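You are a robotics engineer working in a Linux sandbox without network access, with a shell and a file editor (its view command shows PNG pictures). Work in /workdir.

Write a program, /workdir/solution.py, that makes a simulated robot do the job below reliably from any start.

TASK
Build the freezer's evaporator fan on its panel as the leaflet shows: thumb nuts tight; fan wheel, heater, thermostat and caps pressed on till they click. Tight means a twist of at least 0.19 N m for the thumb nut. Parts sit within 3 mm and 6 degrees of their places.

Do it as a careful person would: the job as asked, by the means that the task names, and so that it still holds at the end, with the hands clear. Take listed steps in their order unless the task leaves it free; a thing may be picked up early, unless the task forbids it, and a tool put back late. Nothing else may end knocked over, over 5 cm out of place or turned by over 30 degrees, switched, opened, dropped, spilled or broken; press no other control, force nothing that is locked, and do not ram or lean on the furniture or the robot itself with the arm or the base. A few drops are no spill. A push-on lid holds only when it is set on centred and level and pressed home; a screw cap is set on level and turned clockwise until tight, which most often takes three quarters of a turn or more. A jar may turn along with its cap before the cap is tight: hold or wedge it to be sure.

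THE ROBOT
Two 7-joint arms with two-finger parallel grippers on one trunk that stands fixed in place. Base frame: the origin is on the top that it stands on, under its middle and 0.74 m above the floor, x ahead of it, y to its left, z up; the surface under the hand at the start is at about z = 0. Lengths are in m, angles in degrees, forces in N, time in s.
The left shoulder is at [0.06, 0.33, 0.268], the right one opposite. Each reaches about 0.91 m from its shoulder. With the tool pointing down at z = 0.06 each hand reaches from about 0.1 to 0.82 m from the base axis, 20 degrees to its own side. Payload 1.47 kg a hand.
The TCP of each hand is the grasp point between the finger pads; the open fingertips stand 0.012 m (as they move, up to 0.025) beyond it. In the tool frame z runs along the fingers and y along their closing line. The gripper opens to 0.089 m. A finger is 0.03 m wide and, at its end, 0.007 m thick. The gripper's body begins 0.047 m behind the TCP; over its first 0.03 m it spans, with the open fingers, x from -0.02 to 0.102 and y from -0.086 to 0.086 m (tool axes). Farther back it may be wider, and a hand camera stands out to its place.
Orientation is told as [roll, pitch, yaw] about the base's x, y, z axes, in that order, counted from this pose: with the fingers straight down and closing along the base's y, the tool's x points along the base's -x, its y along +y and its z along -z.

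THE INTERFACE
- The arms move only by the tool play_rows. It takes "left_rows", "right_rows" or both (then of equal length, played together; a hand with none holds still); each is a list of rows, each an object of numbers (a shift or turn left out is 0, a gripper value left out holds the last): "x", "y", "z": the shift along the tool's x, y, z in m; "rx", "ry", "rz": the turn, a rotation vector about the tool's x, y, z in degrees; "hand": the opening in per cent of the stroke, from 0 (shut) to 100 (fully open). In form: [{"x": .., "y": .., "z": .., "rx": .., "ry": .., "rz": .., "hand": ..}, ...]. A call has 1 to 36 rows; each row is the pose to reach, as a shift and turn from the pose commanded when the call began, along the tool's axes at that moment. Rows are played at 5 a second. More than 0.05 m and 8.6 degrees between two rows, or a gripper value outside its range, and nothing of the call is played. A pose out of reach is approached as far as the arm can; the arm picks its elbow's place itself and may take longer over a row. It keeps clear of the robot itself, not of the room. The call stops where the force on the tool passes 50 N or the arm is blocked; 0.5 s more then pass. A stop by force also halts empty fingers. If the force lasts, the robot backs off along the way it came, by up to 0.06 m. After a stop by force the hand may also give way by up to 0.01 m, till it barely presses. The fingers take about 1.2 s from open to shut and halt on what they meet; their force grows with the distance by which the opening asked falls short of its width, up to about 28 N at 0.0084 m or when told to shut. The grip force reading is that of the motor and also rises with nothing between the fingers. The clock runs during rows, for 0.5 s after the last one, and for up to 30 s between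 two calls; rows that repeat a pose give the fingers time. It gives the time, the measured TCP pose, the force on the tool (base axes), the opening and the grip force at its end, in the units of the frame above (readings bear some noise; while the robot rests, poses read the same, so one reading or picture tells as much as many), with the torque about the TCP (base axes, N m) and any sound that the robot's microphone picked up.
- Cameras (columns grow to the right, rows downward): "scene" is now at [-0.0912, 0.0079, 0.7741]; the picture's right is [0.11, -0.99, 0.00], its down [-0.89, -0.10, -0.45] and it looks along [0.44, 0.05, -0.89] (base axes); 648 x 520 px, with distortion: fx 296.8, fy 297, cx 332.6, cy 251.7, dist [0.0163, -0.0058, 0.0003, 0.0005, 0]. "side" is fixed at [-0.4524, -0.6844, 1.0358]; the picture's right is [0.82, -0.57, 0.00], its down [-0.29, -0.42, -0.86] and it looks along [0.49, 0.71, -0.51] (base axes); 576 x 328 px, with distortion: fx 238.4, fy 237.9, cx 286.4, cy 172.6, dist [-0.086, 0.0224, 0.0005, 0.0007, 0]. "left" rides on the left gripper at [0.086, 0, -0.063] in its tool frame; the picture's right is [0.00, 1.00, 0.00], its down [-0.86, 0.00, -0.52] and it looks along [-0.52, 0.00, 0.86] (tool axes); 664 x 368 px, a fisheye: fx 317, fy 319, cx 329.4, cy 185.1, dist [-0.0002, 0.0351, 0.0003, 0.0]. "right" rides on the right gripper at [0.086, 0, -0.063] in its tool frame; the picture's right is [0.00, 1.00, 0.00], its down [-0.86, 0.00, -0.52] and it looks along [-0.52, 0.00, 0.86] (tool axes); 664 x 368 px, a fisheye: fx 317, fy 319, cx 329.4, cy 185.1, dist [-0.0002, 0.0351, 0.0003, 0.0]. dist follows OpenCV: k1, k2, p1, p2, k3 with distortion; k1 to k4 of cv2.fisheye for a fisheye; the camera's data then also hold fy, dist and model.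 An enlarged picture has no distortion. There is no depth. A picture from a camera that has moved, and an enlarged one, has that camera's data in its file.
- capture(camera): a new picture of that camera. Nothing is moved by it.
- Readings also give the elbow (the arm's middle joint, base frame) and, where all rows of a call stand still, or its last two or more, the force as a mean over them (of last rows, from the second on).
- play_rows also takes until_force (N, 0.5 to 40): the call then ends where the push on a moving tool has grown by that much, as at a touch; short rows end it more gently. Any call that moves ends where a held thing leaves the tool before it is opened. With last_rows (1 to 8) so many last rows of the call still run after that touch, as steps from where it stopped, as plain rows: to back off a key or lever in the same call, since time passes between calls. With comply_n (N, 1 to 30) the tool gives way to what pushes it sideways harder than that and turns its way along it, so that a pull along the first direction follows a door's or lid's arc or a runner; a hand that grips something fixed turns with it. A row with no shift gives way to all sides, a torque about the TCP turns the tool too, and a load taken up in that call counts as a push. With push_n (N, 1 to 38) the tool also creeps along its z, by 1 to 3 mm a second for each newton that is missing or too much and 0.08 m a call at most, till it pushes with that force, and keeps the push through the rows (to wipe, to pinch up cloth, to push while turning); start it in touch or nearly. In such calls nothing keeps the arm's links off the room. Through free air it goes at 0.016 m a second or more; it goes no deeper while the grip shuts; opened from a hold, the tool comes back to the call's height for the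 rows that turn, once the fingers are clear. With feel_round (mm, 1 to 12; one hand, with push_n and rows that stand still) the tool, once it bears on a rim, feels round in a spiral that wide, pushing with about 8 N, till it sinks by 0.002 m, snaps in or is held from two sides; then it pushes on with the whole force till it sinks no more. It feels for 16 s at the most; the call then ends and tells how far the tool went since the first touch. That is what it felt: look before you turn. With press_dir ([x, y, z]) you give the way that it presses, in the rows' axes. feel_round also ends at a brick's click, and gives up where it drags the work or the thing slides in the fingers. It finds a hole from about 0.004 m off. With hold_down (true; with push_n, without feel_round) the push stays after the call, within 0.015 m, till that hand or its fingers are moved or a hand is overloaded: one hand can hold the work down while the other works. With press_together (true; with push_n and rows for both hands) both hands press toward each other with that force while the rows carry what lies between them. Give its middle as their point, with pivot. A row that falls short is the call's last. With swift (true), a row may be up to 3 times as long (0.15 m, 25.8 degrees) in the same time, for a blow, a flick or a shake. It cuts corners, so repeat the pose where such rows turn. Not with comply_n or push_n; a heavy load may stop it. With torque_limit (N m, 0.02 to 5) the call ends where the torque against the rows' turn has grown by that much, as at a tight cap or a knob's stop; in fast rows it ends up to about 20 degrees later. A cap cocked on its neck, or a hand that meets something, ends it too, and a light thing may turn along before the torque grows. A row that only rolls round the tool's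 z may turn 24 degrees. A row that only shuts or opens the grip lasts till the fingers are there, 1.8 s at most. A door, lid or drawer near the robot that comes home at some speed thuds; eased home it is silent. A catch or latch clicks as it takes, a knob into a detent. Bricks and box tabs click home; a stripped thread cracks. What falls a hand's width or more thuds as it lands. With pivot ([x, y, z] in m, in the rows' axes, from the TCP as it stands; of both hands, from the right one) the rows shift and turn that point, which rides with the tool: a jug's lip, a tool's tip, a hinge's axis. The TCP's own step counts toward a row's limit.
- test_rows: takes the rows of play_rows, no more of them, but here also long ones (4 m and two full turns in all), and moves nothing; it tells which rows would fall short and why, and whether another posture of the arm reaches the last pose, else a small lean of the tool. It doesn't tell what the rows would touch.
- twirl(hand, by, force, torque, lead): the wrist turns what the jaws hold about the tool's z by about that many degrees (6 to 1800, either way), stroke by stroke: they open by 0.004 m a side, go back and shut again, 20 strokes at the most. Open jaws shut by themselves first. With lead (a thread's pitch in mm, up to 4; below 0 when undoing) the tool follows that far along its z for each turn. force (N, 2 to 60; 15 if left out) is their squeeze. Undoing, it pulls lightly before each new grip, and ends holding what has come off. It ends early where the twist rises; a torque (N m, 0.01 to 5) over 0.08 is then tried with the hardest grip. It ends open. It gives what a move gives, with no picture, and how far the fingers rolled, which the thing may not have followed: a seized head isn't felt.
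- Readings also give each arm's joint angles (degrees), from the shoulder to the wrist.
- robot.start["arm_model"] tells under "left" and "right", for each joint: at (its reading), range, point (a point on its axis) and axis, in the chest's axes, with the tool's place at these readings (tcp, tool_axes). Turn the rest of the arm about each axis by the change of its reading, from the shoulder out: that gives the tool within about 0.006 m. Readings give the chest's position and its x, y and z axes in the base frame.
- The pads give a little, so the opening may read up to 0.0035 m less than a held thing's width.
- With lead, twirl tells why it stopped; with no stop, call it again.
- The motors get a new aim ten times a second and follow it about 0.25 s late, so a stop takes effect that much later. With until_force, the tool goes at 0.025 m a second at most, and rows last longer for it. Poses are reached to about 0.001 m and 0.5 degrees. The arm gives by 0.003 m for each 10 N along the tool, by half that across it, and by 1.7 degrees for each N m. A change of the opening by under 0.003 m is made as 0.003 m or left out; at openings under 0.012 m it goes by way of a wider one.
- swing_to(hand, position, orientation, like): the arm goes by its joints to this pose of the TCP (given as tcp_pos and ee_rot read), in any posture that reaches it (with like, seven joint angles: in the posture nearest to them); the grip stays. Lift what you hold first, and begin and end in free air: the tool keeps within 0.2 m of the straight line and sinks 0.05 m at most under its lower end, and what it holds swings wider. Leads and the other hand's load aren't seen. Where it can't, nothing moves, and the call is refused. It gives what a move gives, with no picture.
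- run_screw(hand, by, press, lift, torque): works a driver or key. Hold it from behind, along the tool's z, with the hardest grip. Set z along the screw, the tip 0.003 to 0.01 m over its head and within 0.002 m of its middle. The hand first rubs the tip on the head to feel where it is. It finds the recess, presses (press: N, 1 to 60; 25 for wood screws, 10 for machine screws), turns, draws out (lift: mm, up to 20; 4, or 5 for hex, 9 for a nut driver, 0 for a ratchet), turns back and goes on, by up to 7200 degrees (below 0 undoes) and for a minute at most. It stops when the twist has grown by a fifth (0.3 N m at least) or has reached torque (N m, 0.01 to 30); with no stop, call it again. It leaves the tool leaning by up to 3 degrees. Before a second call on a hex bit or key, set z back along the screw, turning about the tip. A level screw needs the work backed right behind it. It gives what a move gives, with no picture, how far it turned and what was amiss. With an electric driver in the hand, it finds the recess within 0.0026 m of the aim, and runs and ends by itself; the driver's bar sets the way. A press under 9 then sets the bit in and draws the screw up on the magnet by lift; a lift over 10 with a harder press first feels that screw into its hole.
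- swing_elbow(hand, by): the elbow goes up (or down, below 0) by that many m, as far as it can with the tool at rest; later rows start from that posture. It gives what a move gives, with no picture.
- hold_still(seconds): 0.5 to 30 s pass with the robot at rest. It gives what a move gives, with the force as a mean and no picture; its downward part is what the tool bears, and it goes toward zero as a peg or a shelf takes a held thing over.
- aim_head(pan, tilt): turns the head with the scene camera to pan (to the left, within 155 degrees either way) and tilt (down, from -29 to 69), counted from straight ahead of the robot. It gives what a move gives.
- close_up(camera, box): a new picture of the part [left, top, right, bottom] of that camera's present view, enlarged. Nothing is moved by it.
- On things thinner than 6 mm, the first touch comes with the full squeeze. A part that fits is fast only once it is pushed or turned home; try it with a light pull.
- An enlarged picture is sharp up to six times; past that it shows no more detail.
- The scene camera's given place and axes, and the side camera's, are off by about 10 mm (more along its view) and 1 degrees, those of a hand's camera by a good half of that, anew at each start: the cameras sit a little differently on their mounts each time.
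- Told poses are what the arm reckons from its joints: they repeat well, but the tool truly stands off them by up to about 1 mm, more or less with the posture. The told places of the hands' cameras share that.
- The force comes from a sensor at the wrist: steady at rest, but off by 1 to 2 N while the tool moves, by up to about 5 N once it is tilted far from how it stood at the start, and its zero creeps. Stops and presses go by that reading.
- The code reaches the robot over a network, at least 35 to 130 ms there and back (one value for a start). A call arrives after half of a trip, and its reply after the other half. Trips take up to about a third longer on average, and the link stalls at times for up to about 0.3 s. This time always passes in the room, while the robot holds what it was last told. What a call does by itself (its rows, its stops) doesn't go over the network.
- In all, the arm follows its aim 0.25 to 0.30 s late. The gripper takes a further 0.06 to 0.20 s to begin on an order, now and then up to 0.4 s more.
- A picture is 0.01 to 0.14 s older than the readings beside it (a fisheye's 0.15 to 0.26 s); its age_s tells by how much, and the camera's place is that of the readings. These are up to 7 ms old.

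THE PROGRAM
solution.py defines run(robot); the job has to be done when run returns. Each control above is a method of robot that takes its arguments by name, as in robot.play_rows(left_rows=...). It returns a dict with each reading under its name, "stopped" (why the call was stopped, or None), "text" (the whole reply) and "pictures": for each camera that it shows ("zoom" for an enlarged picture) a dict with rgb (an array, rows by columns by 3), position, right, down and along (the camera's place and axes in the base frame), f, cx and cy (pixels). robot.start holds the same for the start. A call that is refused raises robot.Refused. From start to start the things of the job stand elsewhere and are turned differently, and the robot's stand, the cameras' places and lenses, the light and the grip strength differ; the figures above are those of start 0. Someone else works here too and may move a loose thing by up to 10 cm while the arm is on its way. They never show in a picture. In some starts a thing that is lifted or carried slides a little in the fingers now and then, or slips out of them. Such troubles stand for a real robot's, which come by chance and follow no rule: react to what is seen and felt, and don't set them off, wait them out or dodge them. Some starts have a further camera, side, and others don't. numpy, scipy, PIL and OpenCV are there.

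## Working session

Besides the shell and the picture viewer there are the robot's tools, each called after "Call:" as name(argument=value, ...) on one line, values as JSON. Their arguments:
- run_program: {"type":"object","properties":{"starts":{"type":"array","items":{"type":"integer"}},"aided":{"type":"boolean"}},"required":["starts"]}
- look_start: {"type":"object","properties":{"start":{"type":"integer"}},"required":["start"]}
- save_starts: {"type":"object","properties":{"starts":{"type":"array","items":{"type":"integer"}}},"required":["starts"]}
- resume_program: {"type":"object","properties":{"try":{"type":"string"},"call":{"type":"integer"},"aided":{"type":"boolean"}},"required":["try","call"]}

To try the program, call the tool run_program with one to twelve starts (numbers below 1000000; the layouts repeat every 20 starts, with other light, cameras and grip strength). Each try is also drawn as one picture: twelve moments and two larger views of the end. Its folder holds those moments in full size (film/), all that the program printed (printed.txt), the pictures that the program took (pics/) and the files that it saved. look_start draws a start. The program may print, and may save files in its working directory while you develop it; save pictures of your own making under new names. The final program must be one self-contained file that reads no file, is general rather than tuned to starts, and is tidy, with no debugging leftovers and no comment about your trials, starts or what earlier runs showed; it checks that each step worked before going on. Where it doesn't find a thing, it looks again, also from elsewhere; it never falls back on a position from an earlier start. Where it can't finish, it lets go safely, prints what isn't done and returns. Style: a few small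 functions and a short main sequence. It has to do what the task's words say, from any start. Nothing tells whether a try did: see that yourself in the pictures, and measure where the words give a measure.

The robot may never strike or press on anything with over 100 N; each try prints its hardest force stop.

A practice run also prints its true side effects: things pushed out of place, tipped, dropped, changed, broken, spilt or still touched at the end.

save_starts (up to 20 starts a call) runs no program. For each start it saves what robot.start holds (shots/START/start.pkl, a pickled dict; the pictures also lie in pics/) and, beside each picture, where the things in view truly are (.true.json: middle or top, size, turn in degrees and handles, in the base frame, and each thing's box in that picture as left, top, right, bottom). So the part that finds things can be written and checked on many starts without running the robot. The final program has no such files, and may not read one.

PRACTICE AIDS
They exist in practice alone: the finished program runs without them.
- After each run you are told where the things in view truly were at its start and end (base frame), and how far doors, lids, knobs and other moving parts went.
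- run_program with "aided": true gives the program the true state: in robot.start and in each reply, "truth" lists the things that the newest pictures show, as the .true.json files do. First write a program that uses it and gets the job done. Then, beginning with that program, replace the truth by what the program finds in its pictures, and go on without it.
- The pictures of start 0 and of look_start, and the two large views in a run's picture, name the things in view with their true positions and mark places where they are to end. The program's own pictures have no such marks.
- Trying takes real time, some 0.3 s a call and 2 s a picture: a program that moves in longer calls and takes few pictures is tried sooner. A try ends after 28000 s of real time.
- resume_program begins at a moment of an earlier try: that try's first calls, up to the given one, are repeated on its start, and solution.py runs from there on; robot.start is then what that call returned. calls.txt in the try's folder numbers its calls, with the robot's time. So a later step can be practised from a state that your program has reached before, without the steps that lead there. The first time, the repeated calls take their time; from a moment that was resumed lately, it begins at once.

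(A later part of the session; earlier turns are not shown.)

```bash
cd /workdir; cat src/c_parts.py src/d_hand.py
```

```text
# ---------------------------------------------------------------- the panel and its parts

# The panel's frame lies under the fan's axis; its x points to the heater, its y to the motor's coil.
PILLARS = [(x, y) for x in (-64, 64) for y in (-64, 64)]
STUDS = [(-46, 0), (46, 0)]
SIDES = (-1, 1)
ABOVE = np.array([0, 0, 500.0])
PLATE = (-89, 199, -94.3, 94.3, 1.4, 11.4)


def panel_shape(with_outline):
    def strip(x, y0, y1, z0, z1):
        return [((x, y0, z0), (x, y0, z1)), ((x, y0, z1), (x, y1, z1)), ((x, y1, z1), (x, y1, z0))]

    guides = [line for s in SIDES for line in strip(30.9 * s, 31, 44.9, 12, 39.5)]
    clips = [line for a in SIDES for b in SIDES for line in strip(127 + 10.3 * a, 61.1 * b, 70.9 * b, 13.4, 31.9)]
    return Shape(
        cylinders=[(*p, 7.37, 12, 116, 5.93) for p in PILLARS] + [(*p, 3, 116, 142.8) for p in PILLARS]
        + [(*p, 3, 12, 86.9) for p in STUDS] + [(0, 0, 16, 12, 17.1), (171, 30, 14.5, 12, 19.8)],
        boxes=[(-26, 26, 30.1, 45.9, 12, 25.2), (119.2, 134.8, 76.2, 79.9, 12, 28.6),
               (119.2, 134.8, -79.9, -76.2, 12, 28.6)],
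        circles=[(0, 0, 12.55, 17.1), (171, 30, 10.3, 19.8)] + [(*p, 1.65, 145) for p in PILLARS]
        + [(*p, 1.95, 88.3) for p in STUDS],
        lines=guides + clips + Shape(boxes=[PLATE] * with_outline).lines,
        bulk=[(*PLATE[:5], 9), (25.5, 30.5, 31.5, 44.5, 11, 36), (-30.5, -25.5, 31.5, 44.5, 11, 36),
              (118, 136, 61.5, 71, 11, 25), (118, 136, -71, -61.5, 11, 25)])


def tube(radius, height, bore):
    return Shape([(0, 0, radius, 0, height)], circles=[(0, 0, bore, 0), (0, 0, bore, height)])


def nut_shape(faceted):
    if not faceted:
        return Shape([(0, 0, 6.9, 0, 3.9), (0, 0, 12.7, 4, 14)], circles=[(0, 0, 3.3, 0), (0, 0, 3.3, 14)])
    corners = [(12.93 * np.cos(a), 12.93 * np.sin(a)) for a in np.radians(range(0, 361, 30))]
    lines = [((*a, z), (*b, z)) for a, b in zip(corners, corners[1:]) for z in (4, 14)]
    return Shape([(0, 0, 6.9, 0, 3.9)], circles=[(0, 0, 3.3, 0), (0, 0, 3.3, 14)], lines=lines, bulk=[(0, 0, 12.6, 4, 14)])


def wheel_shape():
    outline = [(11.8, -25.7, 3), (35, -35.6, 3), (44, -35.9, 3)] + [(50, 32.8 * k, 10 + 7 * k) for k in np.linspace(-1, 1, 7)]
    outline += [(44, 35.9, 17), (35, 35.6, 17), (11.8, 25.7, 17)]
    blades = [[moved(upright(yaw=a + blade), (r, 0, z)) for r, a, z in outline] for blade in range(0, 360, 90)]
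    return Shape([(0, 0, 11.8, 16, 29)], lines=[line for b in blades for line in zip(b, b[1:])], bulk=[(0, 0, 49, 0, 2.5)])


def guard_shape():
    return Shape(HOOPS.cones + [(*p, 8, 0, 4) for p in PILLARS], circles=[(*p, 3.7, z) for p in PILLARS for z in (0, 4)],
                 hoops=HOOPS.hoops, rods=[((0.19 * x, 0.19 * y, 2), (0.9 * x, 0.9 * y, 2), 2.2) for x, y in PILLARS])


HOOPS = Shape([(0, 0, 15.8, 0, 15)], hoops=[(r, 4.8, 1.27) for r in (29.9, 43.9, 57.9)])
PANEL, PANEL_DETAILS = panel_shape(True), panel_shape(False)


@dataclass(eq=False)
class Part:
    name: str
    shape: Shape
    colour: str
    patch: tuple          # radius and height of a circle on its top that has this colour
    size: float           # the radius that takes it all in
    width: float          # between the fingers
    tips: float           # the height to which the fingertips go
    period: int = 0       # the turn after which it looks the same; 0 if round
    turns: tuple = tuple(range(0, 360, 15))   # the turns against it with which the tool can hold it
    shifts: tuple = (0, -5, 5, -10, 10)   # how far off the fingers' middle it may be held, the best first
    lean: float = 0       # how the tool leans to take it
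    centre: float = 0     # how far along its x the fingers' middle goes
    rest: float = 0       # how high its origin is over the surface that it waits on
    share: float = 0.62   # how much of its outline a picture of it shows at the least
    deck: float = 0       # how high over its origin a small part may come to rest on it
    tilt: float = 0       # by how much it is tipped over
    rubber: bool = False
    large: bool = False


LENGTHWISE = (0, -5, 5, -10, 10, -22, 22, -34, 34)
SPACER = Part("spacer", tube(7, 56, 3.5), "white", (5.3, 56), 7, 14, 32)
BUSH = Part("bush", tube(12, 14, 4.85), "black", (8.5, 14), 12, 24, 6, rubber=True)
NUT = Part("thumb nut", nut_shape(True), "gold", (8, 14), 13, 25.5, 3)
GROMMET = Part("grommet", tube(8, 12, 3.5), "red", (5.8, 12), 8, 16, 2, rubber=True)
CAP = Part("cap", Shape([(0, 0, 7.5, 0, 16), (0, 0, 7.4, 16, 19, 4.5)], circles=[(0, 0, 3.4, 0)]), "white", (2.5, 19), 7.5, 15, 3)
THERMOSTAT = Part("thermostat", Shape([(0, 0, 9.95, 0, 7.5), (0, 0, 11.4, 7.5, 19.5)]), "orange", (6, 20), 11.5, 23, 9.5)
WHEEL = Part("fan wheel", wheel_shape(), "white", (6, 30), 50, 23.6, 19, 90, deck=10, large=True)
GUARD = Part("guard", guard_shape(), "any", (8, 15), 99, 31, 8, 90, deck=6, large=True)
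STRAP = Part("strap", Shape(boxes=[(-57.85, 57.85, -11.9, 11.9, -0.4, 9)], circles=[(0, 0, 4.4, 9)] + [(*p, 3.65, 9) for p in STUDS]),
             "blue", (8, 9), 59, 24, 2, 180, (0, 180), LENGTHWISE, deck=9, large=True)
HEATER = Part("heater", Turned(Shape([(0, 0, 6.1, -58, 58), (0, 0, 6.9, 58, 74.7), (0, 0, 6.9, -74.7, -58)]), pose(turn=(90, 0, 0))),
              "tan", (2.5, 5.5), 75, 12, -5, 180, (90, 270), LENGTHWISE, rest=7, large=True)
MOTOR = Part("motor", Shape([(0, 0, 16, 33, 37, 12), (0, 0, 4.5, 37, 46), (0, 0, 2.45, 47, 89.5)],
                            [(-24, 24, -22, 24.3, 13.5, 32.8), (17, 23.9, 24.3, 45.8, 13.3, 32.7), (-23.9, -17, 24.3, 45.8, 13.3, 32.7),
                             (15, 17, 24.5, 50, 9.2, 36.8), (-17, -15, 24.5, 50, 9.2, 36.8)],
                            bulk=[(-15, 15, 26, 47, 11, 35), (0, 0, 12, 9, 13), (0, 0, 4.5, 0, 9)]),
             "any", (8, 37), 55, 4.9, 54, 360, (0, 180), rest=3, deck=33, large=True)
BY_AN_EYE = replace(GUARD, width=16)
OVERTURN = pose((0, 0, 9.6), (180, 0, 0))   # turns the guard over where it lies
REVERSIBLE = (SPACER, BUSH, GROMMET)
HOLDERS = {SPACER: Shape([(0, 0, 2.5, 0, 27)]), MOTOR: Shape([(0, 0, 19, -3, 9)], [(-15, 15, 31, 45, -3, 11)]),
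           HEATER: Shape(boxes=[(-12, 12, y - 4, y + 4, -7, 1) for y in (-65, 65)])}


def tipped(part, tilt):
    """What a small part is like when it is tipped by so much, with its foot toward x."""
    length, reversible = part.patch[1], part in REVERSIBLE
    shape, middle = (nut_shape(tilt == 180), 9) if part is NUT else (part.shape, length / 2)
    T = pose(turn=(0, -tilt, 0)) @ upright(z=-middle)
    z = -moved(T, shape.edges(ABOVE, 1)[0])[:, 2].min()
    leaning = replace(part, shape=Turned(shape, raised(T, z)), tilt=tilt, patch=(0.3 * part.width, z), tips=max(z - 7, 2),
                      size=max(length, part.width) / 2, period=360, turns=(0, 180), colour="dark" if part is BUSH else part.colour)
    if tilt == 90:
        shifts, lean = ((0, -7, -14), -30) if part is SPACER else ((4,), -20)
        return replace(leaning, patch=(3, part.width), tips=1.2, shifts=shifts, lean=lean, share=0.45,
                       period=180 if reversible else 360, turns=(0, 180) if reversible else (0,))
    if tilt == 180:
        return replace(leaning, patch=(5.3, length), tips=2, shifts=(4,), lean=-30, period=0, turns=part.turns)
    return leaning


def toppled(part):
    """The ways in which a part may lie after a fall, other than on its foot."""
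    return [] if part.large else [tipped(part, tilt) for tilt in range(30, 91 if part in REVERSIBLE else 181, 30)]


COLOURS = {
    "any": lambda r, g, b: True,
    "white": lambda r, g, b: min(r, g, b) > 0.72 * max(r, g, b) and g > 70,
    "black": lambda r, g, b: min(r, g, b) > 0.6 * max(r, g, b) - 8,
    "dark": lambda r, g, b: 0.6 * max(r, g, b) - 8 < min(r, g, b) < 85,
    "gold": lambda r, g, b: b < 0.75 * g and 0.5 * g < r < 1.5 * g,
    "red": lambda r, g, b: r > 1.4 * max(g, b),
    "orange": lambda r, g, b: r > 1.1 * g > 1.2 * b,
    "blue": lambda r, g, b: b > 1.25 * r and b > 1.1 * g,
    "tan": lambda r, g, b: r > 0.95 * b,
}

# The leaflet's steps: a part, its seat on the panel, the height at which it has to be lined up with it,
# what makes it fast, and the height of the motor's shaft if it has to get over that first.
Step = namedtuple("Step", "part seat entry hold shaft", defaults=["nothing", 0])
STEPS = [
    *[Step(SPACER, upright(*p, 12), 88.3) for p in STUDS],
    Step(BUSH, upright(0, 0, 12), 17, "ring"),
    Step(MOTOR, upright(0, 0, 17), 26),
    Step(BUSH, upright(0, 0, 54), 63, shaft=108),
    Step(STRAP, upright(0, 0, 68), 88.3, shaft=108),
    *[Step(NUT, upright(*p, 77), 88.3, "thread") for p in STUDS],
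    Step(WHEEL, upright(0, 0, 93), 108, "click"),
    Step(THERMOSTAT, upright(171, 30, 13), 21, "click"),
    Step(HEATER, upright(127, 0, 27.5), 38, "click"),
    *[Step(GROMMET, upright(*p, 116), 145) for p in PILLARS],
    Step(GUARD, upright(0, 0, 128), 145),
    *[Step(CAP, upright(*p, 133.1), 145, "click") for p in PILLARS],
]
PARTS = {step.part.name: step.part for step in STEPS}


# ---------------------------------------------------------------- the arms

CARRY = 245   # the TCP's height when it travels
OPENING, RELEASE = 9, 6   # how much wider than a part the jaws stand to take it, and to let it go
WALL, FREEZER = 700, 715   # the x of the wall ahead and the y of the freezer on the left, at their nearest
DOWN = np.diag([-1.0, 1, -1, 1])   # the tool's axes with the fingers straight down
MOUNT = np.array([[0, -0.8562, -0.5166, 86], [1, 0, 0, 0], [0, -0.5166, 0.8562, -64], [0, 0, 0, 1]])
LINKS = [(0, 0, 0), (0, 0, 293), (52.5, 0, 0), (-77.4, 0, 342.5), (0, 0, 0), (-76, 0, 97), (0, 0, 149.8)]
WRIST = upright(z=-246.8)   # in the tool frame
WRIST_STAGES = [(0, 40), (50, 20), (100, 17), (145, 10), (160, -30)]
JOINT_RANGE = np.array([[-168, 168], [-109, 111], [-168, 168], [4, 176], [-168, 168], [-88, 171], [-168, 168]])


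def finger_length(gap):
    """How far the fingertips stand beyond the TCP."""
    return np.sqrt(55 ** 2 - (gap / 2 - 9) ** 2) - 30


def gripper(gap):
    """The gripper's bulk in the tool frame."""
    g, tip = gap / 2, finger_length(gap)
    finger = [(-15, 15, g, g + thick, tip - upper, tip - lower)
              for lower, upper, thick in ((0, 10, 9), (10, 28, 15), (28, 44, 22), (44, 56, 29), (56, 100, max(41, 55 - g)))]
    other = [(x0, x1, -y1, -y0, z0, z1) for x0, x1, y0, y1, z0, z1 in finger]
    body = [(-22, 22, -48, 48, -75, -48), (-50, 38, -45, 45, -125, -75), (38, 70, -12, 12, -100, -70), (70, 102, -14, 14, -125, -48)]
    return finger + other + body


def sleeve(radius, start, end):
    """Points round the z axis."""
    return [(radius * np.cos(a), radius * np.sin(a), z) for z in range(start, end, 12) for a in np.linspace(0, 2 * np.pi, radius // 2)]


@lru_cache
def skin(gap, leaning=False):
    """Points all over the gripper and the wrist, in the tool frame. The wrist of a leaning tool may bulge to any side."""
    grids = [np.stack(np.meshgrid(*[np.linspace(a, b, int(b - a) // 4 + 2) for a, b in zip(box[::2], box[1::2])]), -1)
             for box in gripper(gap)]
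    wrist = sleeve(52, -329, -120) + (sleeve(80, -292, -215) + sleeve(110, -292, -215)) * leaning
    return np.vstack([np.take(grid, (0, -1), axis).reshape(-1, 3) for grid in grids for axis in range(3)] + [wrist])


def backed(T, by):
    """The tool's pose when it is drawn back along its fingers till it stands so much higher."""
    return T @ upright(z=by / T[2, 2])


def tool_pose(side, joints):
    T = pose((60, 330 * side, 268))
    for k, (angle, link) in enumerate(zip(joints, LINKS)):
        T = T @ pose(turn=(0, angle, 0) if k % 2 else (0, 0, -side * angle)) @ pose(link)
    return T @ upright(yaw=180)


def forearm(side, joints):
    """Points in and well round the forearm."""
    return moved(tool_pose(side, joints[:4]), sleeve(35, -300, 0) + sleeve(65, -300, 0))


def overreach(T):
    """By how much the wrist comes too near the wall or the freezer when the tool has this pose."""
    return max(0, *((T @ WRIST)[:2, 3] + 90 - (WALL, FREEZER)))


def postures(side, T, flipped):
    """Joint angles that give the tool pose T, with the wrist on the shoulder's side of the tool or, flipped, beyond it."""
    def about_y(a):
        return pose(turn=(0, np.degrees(a), 0))[:3, :3]

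    upper, fore = np.array([52.5, 0, 293]), np.array([-77.4, 0, 342.5])
    shoulder, axis = np.array([60, 330 * side, 268]), T[:3, 2]
    outward = (T[:3, 3] - shoulder) * (1, 1, 0)
    if flipped and np.linalg.norm(outward) > 300 or overreach(T):
        return []
    outward = unit(outward - axis * (outward @ axis))
    offset = -0.866 * outward + 0.5 * side * np.cross(outward, axis) if flipped else outward
    span = (T @ WRIST)[:3, 3] - 76 * offset - shoulder
    bend = (span @ span - upper @ upper - fore @ fore) / (2 * np.linalg.norm(upper) * np.linalg.norm(fore))
    q4 = np.arccos(np.clip(bend, -1, 1)) + np.arctan2(upper[0], upper[2]) - np.arctan2(fore[0], fore[2])
    local = about_y(-q4) @ upper + fore
    cosine = local[2] / np.hypot(span @ axis, span @ offset)
    if max(abs(bend), abs(cosine)) >= 1:
        return []
    found, R6 = [], np.c_[-offset, np.cross(offset, axis), axis]
    for elbow in SIDES:
        a = np.arctan2(span @ offset, span @ axis) + elbow * np.arccos(cosine)
        forearm = np.cos(a) * axis + np.sin(a) * offset
        normal = (span - local[2] * forearm) / local[0]
        R4 = np.c_[normal, np.cross(forearm, normal), forearm]
        R3, M, N = R4 @ about_y(-q4), R4.T @ R6, R6.T @ T[:3, :3]
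        for s in SIDES:
            q = np.degrees([np.arctan2(s * R3[1, 2], s * R3[0, 2]), s * np.arccos(np.clip(R3[2, 2], -1, 1)),
                            np.arctan2(s * R3[2, 1], -s * R3[2, 0]), q4, np.arctan2(-M[0, 1], M[1, 1]),
                            np.arctan2(-M[2, 0], M[2, 2]), np.arctan2(-N[1, 0], -N[0, 0])])
            q[::2] *= -side
            if np.all(q > JOINT_RANGE[:, 0]) and np.all(q < JOINT_RANGE[:, 1]):
                found.append(q)
    return sorted(found, key=lambda q: abs(q[2]))


class Hand:
    """One arm with its gripper and camera."""

    def __init__(self, robot, name):
        self.robot, self.name, self.side = robot, name, 1 if name == "left" else -1
        self.reply, self.mount = robot.start, MOUNT
        self.aim, self.parked = self.pose, False   # the pose that was last commanded
        self.part = self.held = None   # what it holds, and that part's pose in the tool frame
        self.gauged, self.clicked = None, False   # the part's fit when it was gripped, and whether it has clicked since

    def call(self, control, **arguments):
        """Runs a control; returns why it was stopped, or None."""
        self.reply = self.listen(getattr(self.robot, control)(**arguments))
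        if self.part and self.gap < self.part.width / 2:
            self.aim = self.pose
            self.release()   # the fingers may have shut on a stud
            raise Setback("the part slipped out of the fingers")
        return self.reply["stopped"] or ("out of reach" if "out of reach" in self.reply["text"] else None)

    def listen(self, reply):
        self.clicked |= "snap" in reply["text"] or "click" in reply["text"]
        return reply

    def read(self, key):
        return np.array(self.reply[f"{self.name}_{key}"])

    @property
    def pose(self):
        turn = Rotation.from_euler("xyz", self.read("ee_rot"), degrees=True)
        return pose(1000 * self.read("tcp_pos"), turn.as_rotvec(degrees=True)) @ DOWN

    @property
    def gap(self):
        return 1000 * float(self.read("finger_gap"))

    @property
    def load(self):
        return -self.read("contact_force")[2]

    @property
    def flipped(self):
        return abs(self.read("joint angles")[4]) > 100

    def reach(self, T):
        """How far a pose is from this arm's shoulder, seen from above."""
        return np.hypot(T[0, 3] - 60, T[1, 3] - 330 * self.side)

    def overhead(self, T):
        """The pose over T at the height of travel, which is greater for a guard that hangs by an eye."""
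        return raised(T, CARRY + 150 * (self.part is BY_AN_EYE) - T[2, 3])

    def rows(self, goal, step=40.0):
        way = as_vector(inverse(self.aim) @ goal)
        n = min(35, int(max(np.linalg.norm(way[:3]) / step, np.linalg.norm(way[3:5]) / 6, abs(way[5]) / 6)) + 1)
        way[:3] /= 1000
        rows = [dict(zip(("x", "y", "z", "rx", "ry", "rz"), (way * min(k, n) / n).tolist())) for k in range(1, n + 2)]
        return {f"{self.name}_rows": rows}

    def move(self, goal, step=40.0, **options):
        stopped = self.call("play_rows", **self.rows(goal, step), **options)
        self.aim = self.pose if stopped or "push_n" in options else goal
        if self.part and self.part.rubber and "left the tool" in (stopped or ""):   # a light grip is often taken for none
            return self.move(goal, step, **options)
        return stopped

    def lift(self, by, step=40.0, **options):
        return self.move(raised(self.aim, by), step, **options)

    def work(self, control, **arguments):
        """Runs a control that moves the tool by itself; returns why it was stopped, or None."""
        stopped = self.call(control, **arguments)
        self.aim = self.pose
        return stopped

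    def can_move(self, goal):
        return "short" not in self.robot.test_rows(**self.rows(goal))["text"]

    def open(self, gap):
        for _ in range(3):
            if not self.call("play_rows", **{f"{self.name}_rows": [{"hand": min(100.0, gap / 0.889)}]}):
                return
            self.aim = self.pose

    def grip(self, part):
        """Shuts the fingers on a part. Rubber is held lightly, so that its hole stays open."""
        self.open(part.width - 2.5 if part.rubber else 0)

    def release(self):
        part, self.part = self.part, None
        self.open(part.width + RELEASE)

    def swing_to(self, goal, joints):
        turn = Rotation.from_matrix((goal @ DOWN)[:3, :3]).as_euler("xyz", degrees=True)
        try:
            self.call("swing_to", hand=self.name, position=(goal[:3, 3] / 1000).tolist(), orientation=turn.tolist(),
                      like=[float(q) for q in joints])
        except self.robot.Refused:
            return False
        self.aim, self.parked = goal if apart(self.pose, goal) < 2 else self.pose, False
        return apart(self.pose, goal) < 5

    def change_sides(self):
        """Takes the wrist to the tool's other side, with the arm drawn in and the hand raised."""
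        for roll, pitch in WRIST_STAGES[::-1 if self.flipped else 1]:
            joints = (0, -60, 0, 150, roll, pitch, 0)
            self.swing_to(tool_pose(self.side, joints), joints)

    def swing(self, goal, flipped=False):
        """Goes to a pose through free air; tells whether it got there."""
        options = postures(self.side, goal, flipped)
        if options and flipped != self.flipped:
            self.change_sides()
        if not options or flipped != self.flipped:
            return False
        by_joints = (tool_pose(self.side, q) for q in np.linspace(self.read("joint angles"), options[0], 9)[1:])
        straight = (self.aim @ pose(v[:3], v[3:]) for v in np.linspace(0, as_vector(inverse(self.aim) @ goal), 9)[1:])
        allowed = overreach(self.aim) + 30
        return (max(map(overreach, by_joints)) < allowed and self.swing_to(goal, options[0])
                or max(map(overreach, straight)) < allowed and self.can_move(goal) and not self.move(goal))

    def look(self, middle=None, size=None):
        """An enlarged picture of so many mm round a point, or of as much as one takes in."""
        time.sleep(0.2)
        camera, centre, half = self.pose @ self.mount, np.array([329.4, 185.1]), 184
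        if middle is not None:
            p = moved(inverse(camera), middle)
            centre = centre + 318 * np.arctan2(np.hypot(*p[:2]), p[2]) * unit(p[:2])
            half = np.clip(318 * np.arctan(size / 2 / np.linalg.norm(p)), 50, 184)
        centre = np.clip(centre, half, np.array([664, 368]) - half)
        box = [int(v) for v in np.r_[centre - half, centre + half]]
        picture = self.listen(self.robot.close_up(camera=self.name, box=box))["pictures"]["zoom"]
        gap = max(self.gap, self.part.width) if self.part else self.gap
        return View(picture, camera, [(Shape(bulk=gripper(gap)[:10]), self.pose)])
```

```bash
cd /workdir; cat src/a_geometry.py src/b_vision.py; ls runs/059_start103 runs/059_start103/pics | head -30; ls runs/059_start103/pics | tail -20
```

```text
"""Builds the evaporator fan on its panel, step by step as the leaflet shows.

All lengths in this file are in mm and all angles in degrees; poses are 4x4 matrices.
Things are found by fitting the edges of simple solid models to the hand cameras' pictures.
"""
import time
from collections import namedtuple
from dataclasses import dataclass, replace
from functools import lru_cache

import cv2
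import numpy as np
from scipy.optimize import least_squares
from scipy.spatial.transform import Rotation


class Trouble(Exception):
    """The job can't go on."""


class Setback(Trouble):
    """This go at a step has failed."""


# ---------------------------------------------------------------- poses

def pose(at=(0, 0, 0), turn=(0, 0, 0)):
    """The pose with this place and this rotation vector."""
    T = np.eye(4)
    T[:3, :3] = Rotation.from_rotvec(np.array(turn, float), degrees=True).as_matrix()
    T[:3, 3] = at
    return T


def upright(x=0, y=0, z=0, yaw=0):
    return pose((x, y, z), (0, 0, yaw))


def inverse(T):
    return np.linalg.inv(T)


def moved(T, points):
    return np.asarray(points, float) @ T[:3, :3].T + T[:3, 3]


def raised(T, by):
    return pose((0, 0, by)) @ T


def as_vector(T):
    """Shift and rotation vector of a pose, as six numbers."""
    return np.r_[T[:3, 3], Rotation.from_matrix(T[:3, :3]).as_rotvec(degrees=True)]


def yaw_of(T):
    return np.degrees(np.arctan2(T[1, 0], T[0, 0]))


def tilt_of(T):
    return np.degrees(np.arccos(np.clip(T[2, 2], -1, 1)))


def wrapped(angle, period=360):
    return (angle + period / 2) % period - period / 2


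def apart(A, B):
    return np.linalg.norm(A[:3, 3] - B[:3, 3])


def unit(v):
    return v / np.maximum(np.linalg.norm(v, axis=-1, keepdims=True), 1e-9)


# ---------------------------------------------------------------- solid models

class Shape:
    """Upright cylinders (x, y, r, z0, z1; with a top radius after them, cones) and boxes
    (x0, x1, y0, y1, z0, z1), with further edges that are circles (x, y, r, z), lines (from, to), wire hoops
    (r, z, wire radius) or rods (from, to, wire radius). Bulk is cylinders and boxes that only hide and obstruct."""

    def __init__(self, cylinders=(), boxes=(), circles=(), lines=(), hoops=(), rods=(), bulk=()):
        self.cones = [(*c, c[2])[:6] for c in cylinders]
        self.cylinders = [(x, y, min(r0, r1), z0, z1) for x, y, r0, z0, z1, r1 in self.cones]
        self.cylinders += [b for b in bulk if len(b) == 5]
        self.boxes = list(boxes) + [b for b in bulk if len(b) == 6]
        self.extents = np.reshape(self.boxes + [(x - r, x + r, y - r, y + r, z0, z1) for x, y, r, z0, z1 in self.cylinders], (-1, 3, 2))
        self.circles, self.hoops, self.rods = list(circles), list(hoops), list(rods)
        for x, y, r0, z0, z1, r1 in self.cones:
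            self.circles += [(x, y, r0, z0), (x, y, r1, z1)]
        self.lines = list(lines)
        for x0, x1, y0, y1, z0, z1 in boxes:
            ring = [(x0, y0), (x1, y0), (x1, y1), (x0, y1)]
            for a, b in zip(ring, ring[1:] + ring[:1]):
                self.lines += [((*a, z0), (*b, z0)), ((*a, z1), (*b, z1)), ((*a, z0), (*a, z1))]

    def edges(self, eye, step):
        """Points along the edges and outlines seen from eye, with the edges' directions."""
        lines, points, directions = list(self.lines), [], []
        for x, y, r0, z0, z1, r1 in self.cones:
            grazing = (r0 + (r1 - r0) * (eye[2] - z0) / (z1 - z0)) / max(np.hypot(eye[0] - x, eye[1] - y), 0.01)
            for side in (-1, 1) if abs(grazing) < 1 else ():
                a = np.arctan2(eye[1] - y, eye[0] - x) + side * np.arccos(grazing)
                lines.append([(x + r * np.cos(a), y + r * np.sin(a), z) for r, z in ((r0, z0), (r1, z1))])
        for a, b, wire in self.rods:
            across = wire * unit(np.cross(np.subtract(b, a), eye - a))
            lines += [(a + across, b + across), (a - across, b - across)]
        for a, b in np.array(lines, float).reshape(-1, 2, 3):
            n = int(np.linalg.norm(b - a) / step + 0.37) + 1
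            points.append(a + np.outer((np.arange(n) + 0.5) / n, b - a))
            directions.append(np.tile(unit(b - a), (n, 1)))
        wires = [(0, 0, r, z, side * wire) for r, z, wire in self.hoops for side in (-1, 1)]
        for x, y, r, z, wire in [(*circle, 0) for circle in self.circles] + wires:
            a = np.linspace(0, 2 * np.pi, int(6.3 * r / step) + 6, endpoint=False)
            ring = np.c_[x + r * np.cos(a), y + r * np.sin(a), np.full_like(a, z)]
            directions.append(np.c_[-np.sin(a), np.cos(a), np.zeros_like(a)])
            points.append(ring + wire * unit(np.cross(directions[-1], eye - ring)) if wire else ring)
        return np.vstack(points), np.vstack(directions)

    def hides(self, points, eye, grow):
        """Which points lie behind a solid, grown by so much all round."""
        ray = eye - points
        ray[np.abs(ray) < 1e-6] = 1e-6
        hidden = np.zeros(len(points), bool)
        for box in self.boxes:
            low, high = np.array(box[::2]) - grow, np.array(box[1::2]) + grow
            t0, t1 = (low - points) / ray, (high - points) / ray
            hidden |= np.minimum(np.maximum(t0, t1).min(1), 1) > np.maximum(np.minimum(t0, t1).max(1), 0)
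        flat = (ray[:, :2] ** 2).sum(1)
        for x, y, r, z0, z1 in self.cylinders:
            offset = points[:, :2] - (x, y)
            mid = -(offset * ray[:, :2]).sum(1) / flat
            half = np.sqrt(np.maximum(mid ** 2 - ((offset ** 2).sum(1) - (r + grow) ** 2) / flat, 0))
            t0, t1 = (z0 - grow - points[:, 2]) / ray[:, 2], (z1 + grow - points[:, 2]) / ray[:, 2]
            enter = np.maximum(np.maximum(mid - half, np.minimum(t0, t1)), 0)
            hidden |= np.minimum(np.minimum(mid + half, np.maximum(t0, t1)), 1) > enter
        return hidden

    def distances(self, points):
        """How near the points come to each of its solids (below 0: inside it), unless they all keep well away."""
        for axis, (low, high) in enumerate(zip(self.extents.min((0, 2)), self.extents.max((0, 2)))):
            points = points[(low - 15 < points[:, axis]) & (points[:, axis] < high + 15)]
        if not len(points):
            return [15]
        gaps = [np.maximum(np.array(b[::2]) - points, points - np.array(b[1::2])) for b in self.boxes]
        gaps += [np.c_[np.hypot(points[:, 0] - x, points[:, 1] - y) - r,
                       np.maximum(z0 - points[:, 2], points[:, 2] - z1)] for x, y, r, z0, z1 in self.cylinders]
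        gaps += [np.c_[np.hypot(np.hypot(points[:, 0], points[:, 1]) - r, points[:, 2] - z) - wire] for r, z, wire in self.hoops]
        for a, b, wire in self.rods:
            along, offset = np.subtract(b, a), points - a
            offset -= np.outer(np.clip(offset @ along / (along @ along), 0, 1), along)
            gaps.append(np.c_[np.linalg.norm(offset, axis=1) - wire])
        return np.array([(np.linalg.norm(np.maximum(gap, 0), axis=1) + np.minimum(gap.max(1), 0)).min() for gap in gaps])


class Turned:
    """A shape as it is when put in the pose T."""

    def __init__(self, shape, T):
        self.shape, self.T, self.back = shape, T, inverse(T)

    def edges(self, eye, step):
        points, directions = self.shape.edges(moved(self.back, eye), step)
        return moved(self.T, points), directions @ self.T[:3, :3].T

    def hides(self, points, eye, grow):
        return self.shape.hides(moved(self.back, points), moved(self.back, eye), grow)

    def distances(self, points):
        return self.shape.distances(moved(self.back, points))


def distances(points, solids):
    """How near the points come to each solid of these (shape, pose) pairs."""
    return np.concatenate([shape.distances(moved(inverse(place), points)) for shape, place in solids])


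# ---------------------------------------------------------------- pictures

Fit = namedtuple("Fit", "pose share count")


def merit(found):
    """Edge points that were found speak for a fit, those that weren't against it."""
    return found.count * (found.share - 0.3)


class View:
    """An undistorted picture, the camera's pose, and the (shape, pose) pairs that block its sight."""

    def __init__(self, picture, camera, blockers=()):
        self.rgb = picture["rgb"].astype(np.float32)
        self.lens = np.array([[picture["f"], 0, picture["cx"]], [0, picture["f"], picture["cy"]], [0, 0, 1]])
        self.camera, self.blockers, self.maps = camera, list(blockers), {}
        smooth = cv2.GaussianBlur(16 * np.sqrt(self.rgb + 8), (0, 0), 1.1)
        self.slopes = [cv2.Sobel(smooth, -1, dx, 1 - dx, scale=1 / 8) for dx in (1, 0)]
        self.grain = max(0.25, float(np.median(np.linalg.norm(self.slopes[0], axis=2))))

    def project(self, points):
        seen = moved(inverse(self.camera), points) @ self.lens.T
        return seen[:, :2] / np.maximum(seen[:, 2:], 1), seen[:, 2]

    def on_level(self, pixels, z):
        """The points at this height that these pixels show."""
        rays = np.c_[pixels, np.ones(len(pixels))] @ (self.camera[:3, :3] @ inverse(self.lens)).T
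        return self.camera[:3, 3] + rays * (z - self.camera[2, 3]) / np.minimum(rays[:, 2:], -0.01)

    def shows(self, points, others=(), grow=0.6):
        pixels, depth = self.project(points)
        shown = (depth > 20) & (pixels > 4).all(1) & (pixels < np.array(self.rgb.shape[1::-1]) - 5).all(1)
        for shape, T in [*self.blockers, *others]:
            if shown.any():
                back = inverse(T)
                shown[shown] = ~shape.hides(moved(back, points[shown]), moved(back, self.camera[:3, 3]), grow)
        return shown

    def edges(self, shape, T, step, others=()):
        """The shape's visible edge points: base frame places, pixels, and normals in the picture."""
        eye = moved(inverse(T), self.camera[:3, 3])
        points, directions = shape.edges(eye, step)
        open_ = ~shape.hides(points, eye, -0.2)
        points, directions = moved(T, points[open_]), directions[open_] @ T[:3, :3].T
        shown = self.shows(points, others)
        points, directions = points[shown], directions[shown]
        pixels = self.project(points)[0]
        along = unit(self.project(points + 0.1 * directions)[0] - pixels)
        return points, pixels, np.c_[-along[:, 1], along[:, 0]]

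    def nearest_edges(self, pixels, normals, reach):
        """For each pixel: how far along its normal the likeliest edge lies, and how strong it is."""
        steps = np.arange(-np.ceil(reach) - 1, np.ceil(reach) + 2)
        along = np.c_[normals[:, 1], -normals[:, 0]]
        spots = pixels[:, None] + steps[None, :, None] * normals[:, None]
        sx, sy = (sum(sample(s, spots + k * along[:, None]) for k in (-1.5, 0, 1.5)) / 3 for s in self.slopes)
        nx, ny = normals[:, 0, None, None], normals[:, 1, None, None]
        across = np.linalg.norm(sx * nx + sy * ny, axis=2)
        strength = (across - 1.5 * np.linalg.norm(sx * ny - sy * nx, axis=2))[:, 1:-1] / self.grain
        peak = (across[:, 1:-1] >= across[:, :-2]) & (across[:, 1:-1] > across[:, 2:]) & (strength > 2)
        worth = peak * np.log1p(np.maximum(strength, 0)) * np.exp(-0.7 * (steps[1:-1] / reach) ** 2)
        rows, best = np.arange(len(pixels)), worth.argmax(1)
        a, b, c = (across[rows, best + k] for k in range(3))
        offset = steps[best + 1] + np.clip(0.5 * (a - c) / np.minimum(a - 2 * b + c, -1e-6), -0.5, 0.5)
        return offset, strength[rows, best] * peak[rows, best]

    def edge_maps(self, width):
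        """For each of twelve directions, a picture of where such edges are, spread by width pixels."""
        if width not in self.maps:
            self.maps[width] = []
            for a in np.arange(12) * np.pi / 12:
                c, s = float(np.cos(a)), float(np.sin(a))
                across = np.linalg.norm(self.slopes[0] * c + self.slopes[1] * s, axis=2)
                along = np.linalg.norm(self.slopes[1] * c - self.slopes[0] * s, axis=2)
                edge = np.clip(((across - 2 * along) / self.grain - 1.5) / 5, 0, 1)
                self.maps[width].append(cv2.blur(cv2.dilate(edge, np.ones((width, width), np.uint8)), (width, width)))
        return self.maps[width]

    def colour(self, points):
        return np.median(sample(self.rgb, self.project(points)[0][None])[0], axis=0)


def sample(image, pixels):
    return cv2.remap(image, pixels.astype(np.float32), None, cv2.INTER_LINEAR)


def fit(views, shape, start, slack, reach=3.0, others=(), frame=None, give=0.01):
    """Moves a shape from the pose start till its edges lie on those of the pictures.

    slack is how far it may well shift along and turn about the axes of frame (six numbers), give by how
    many per cent it may be squashed along that frame's y, and reach how far edges are looked for at first.
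    share tells how much of the outline was found."""
    frame = pose(start[:3, 3]) if frame is None else frame
    change, prior = np.zeros(7), np.diag(1 / np.square([*slack, give]))
    for narrowing in (1, 1, 0.7, 0.5, 0.35, 0.25, 0.15, 0.1, 0, 0):
        T = frame @ pose(change[:3], change[3:6]) @ np.diag([1, 1 + change[6] / 100, 1, 1]) @ inverse(frame) @ start
        slopes, errors, weights, hits = [], [], [], []
        for view in views:
            scale = view.lens[0, 0] / apart(view.camera, T)
            points, pixels, normals = view.edges(shape, T, 6 / scale, others)
            if len(points) < 4:
                continue
            span = max(2.5, reach * scale * narrowing)
            offset, strength = view.nearest_edges(pixels, normals, span)
            shifts = [((view.project(points + 0.01 * axis)[0] - pixels) * normals).sum(1) / 0.01 for axis in frame[:3, :3].T]
            pull, local = np.array(shifts).T, moved(inverse(frame), points)
            slopes.append(np.c_[pull, np.radians(np.cross(local, pull)), pull[:, 1] * local[:, 1] / 100])
            errors.append(offset)
            weights.append(np.minimum(strength / 8, 1) / (1 + (offset / (0.35 * span)) ** 2) / (0.6 * span) ** 2)
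            hits.append((strength > 0) & (np.abs(offset) < max(1.3, 0.3 * scale)))
        if not slopes:
            return Fit(start, 0.0, 0)
        J, e, w, hit = np.vstack(slopes), np.concatenate(errors), np.concatenate(weights), np.concatenate(hits)
        change += np.linalg.solve(J.T @ (J * w[:, None]) + prior, J.T @ (w * e) - prior @ change)
        change[6] = np.clip(change[6], -40, 5)
    return Fit(frame @ pose(change[:3], change[3:6]) @ inverse(frame) @ start, float(hit.mean()), len(hit))


def search(view, shape, stance, middle, radius, yaws, cell, others=(), most=4):
    """Slides a shape, held in the pose stance, over the table; returns the best (score, pose) pairs."""
    scale = view.lens[0, 0] / apart(view.camera, upright(*middle) @ stance)
    maps = view.edge_maps(2 * int(max(1, 0.7 * cell * scale)) + 1)
    n = int(radius / cell) + 1
    camera = view.lens @ inverse(view.camera)[:3]
    best, best_yaw = np.zeros((2, 2 * n + 1, 2 * n + 1), np.float32)
    for yaw in yaws:
        T = upright(*middle, 0, yaw) @ stance
        eye = moved(inverse(T), view.camera[:3, 3])
        points, directions = shape.edges(eye, max(2, cell))
        keep = np.flatnonzero(~shape.hides(points, eye, -0.2))
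        for other, place in others:
            keep = keep[~other.hides(moved(inverse(place), points[keep]), moved(inverse(place), eye), 0)]
        keep = keep[np.linspace(0, len(keep) - 1, min(len(keep), 120)).astype(int)]
        points = moved(T, points[keep])
        along = view.project(points + 0.1 * directions[keep] @ T[:3, :3].T)[0] - view.project(points)[0]
        bins = np.round(np.arctan2(along[:, 0], -along[:, 1]) / np.pi * 12).astype(int) % 12
        score, warp = np.zeros_like(best), np.c_[camera[:, :2] * cell, np.zeros(3)]
        for warp[:, 2], b in zip((points - (n * cell, n * cell, 0)) @ camera[:, :3].T + camera[:, 3], bins):
            score += cv2.warpPerspective(maps[b], warp, score.shape, flags=cv2.WARP_INVERSE_MAP)
        score /= len(points)
        best_yaw[score > best] = yaw
        best = np.maximum(best, score)
    rows, cols = np.nonzero((best >= cv2.dilate(best, np.ones((7, 7), np.uint8))) & (best > 0.2))
    order = np.argsort(-best[rows, cols])[:most]
    return [(best[r, c], upright(middle[0] + (c - n) * cell, middle[1] + (r - n) * cell, 0, best_yaw[r, c]) @ stance)
            for r, c in zip(rows[order], cols[order])]
runs/059_start103:
calls.txt
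film
film.png
pics
printed.txt
solution.py

runs/059_start103/pics:
000_left.json
000_left.png
000_right.json
000_right.png
000_scene.json
000_scene.png
000_side.json
000_side.png
004_zoom.json
004_zoom.png
006_zoom.json
006_zoom.png
009_zoom.json
009_zoom.png
011_zoom.json
011_zoom.png
014_zoom.json
014_zoom.png
017_zoom.json
017_zoom.png
021_zoom.json
666_zoom.json
666_zoom.png
669_zoom.json
669_zoom.png
672_zoom.json
672_zoom.png
679_zoom.json
679_zoom.png
682_zoom.json
682_zoom.png
685_zoom.json
685_zoom.png
691_zoom.json
691_zoom.png
695_zoom.json
695_zoom.png
698_zoom.json
698_zoom.png
704_zoom.json
704_zoom.png
```

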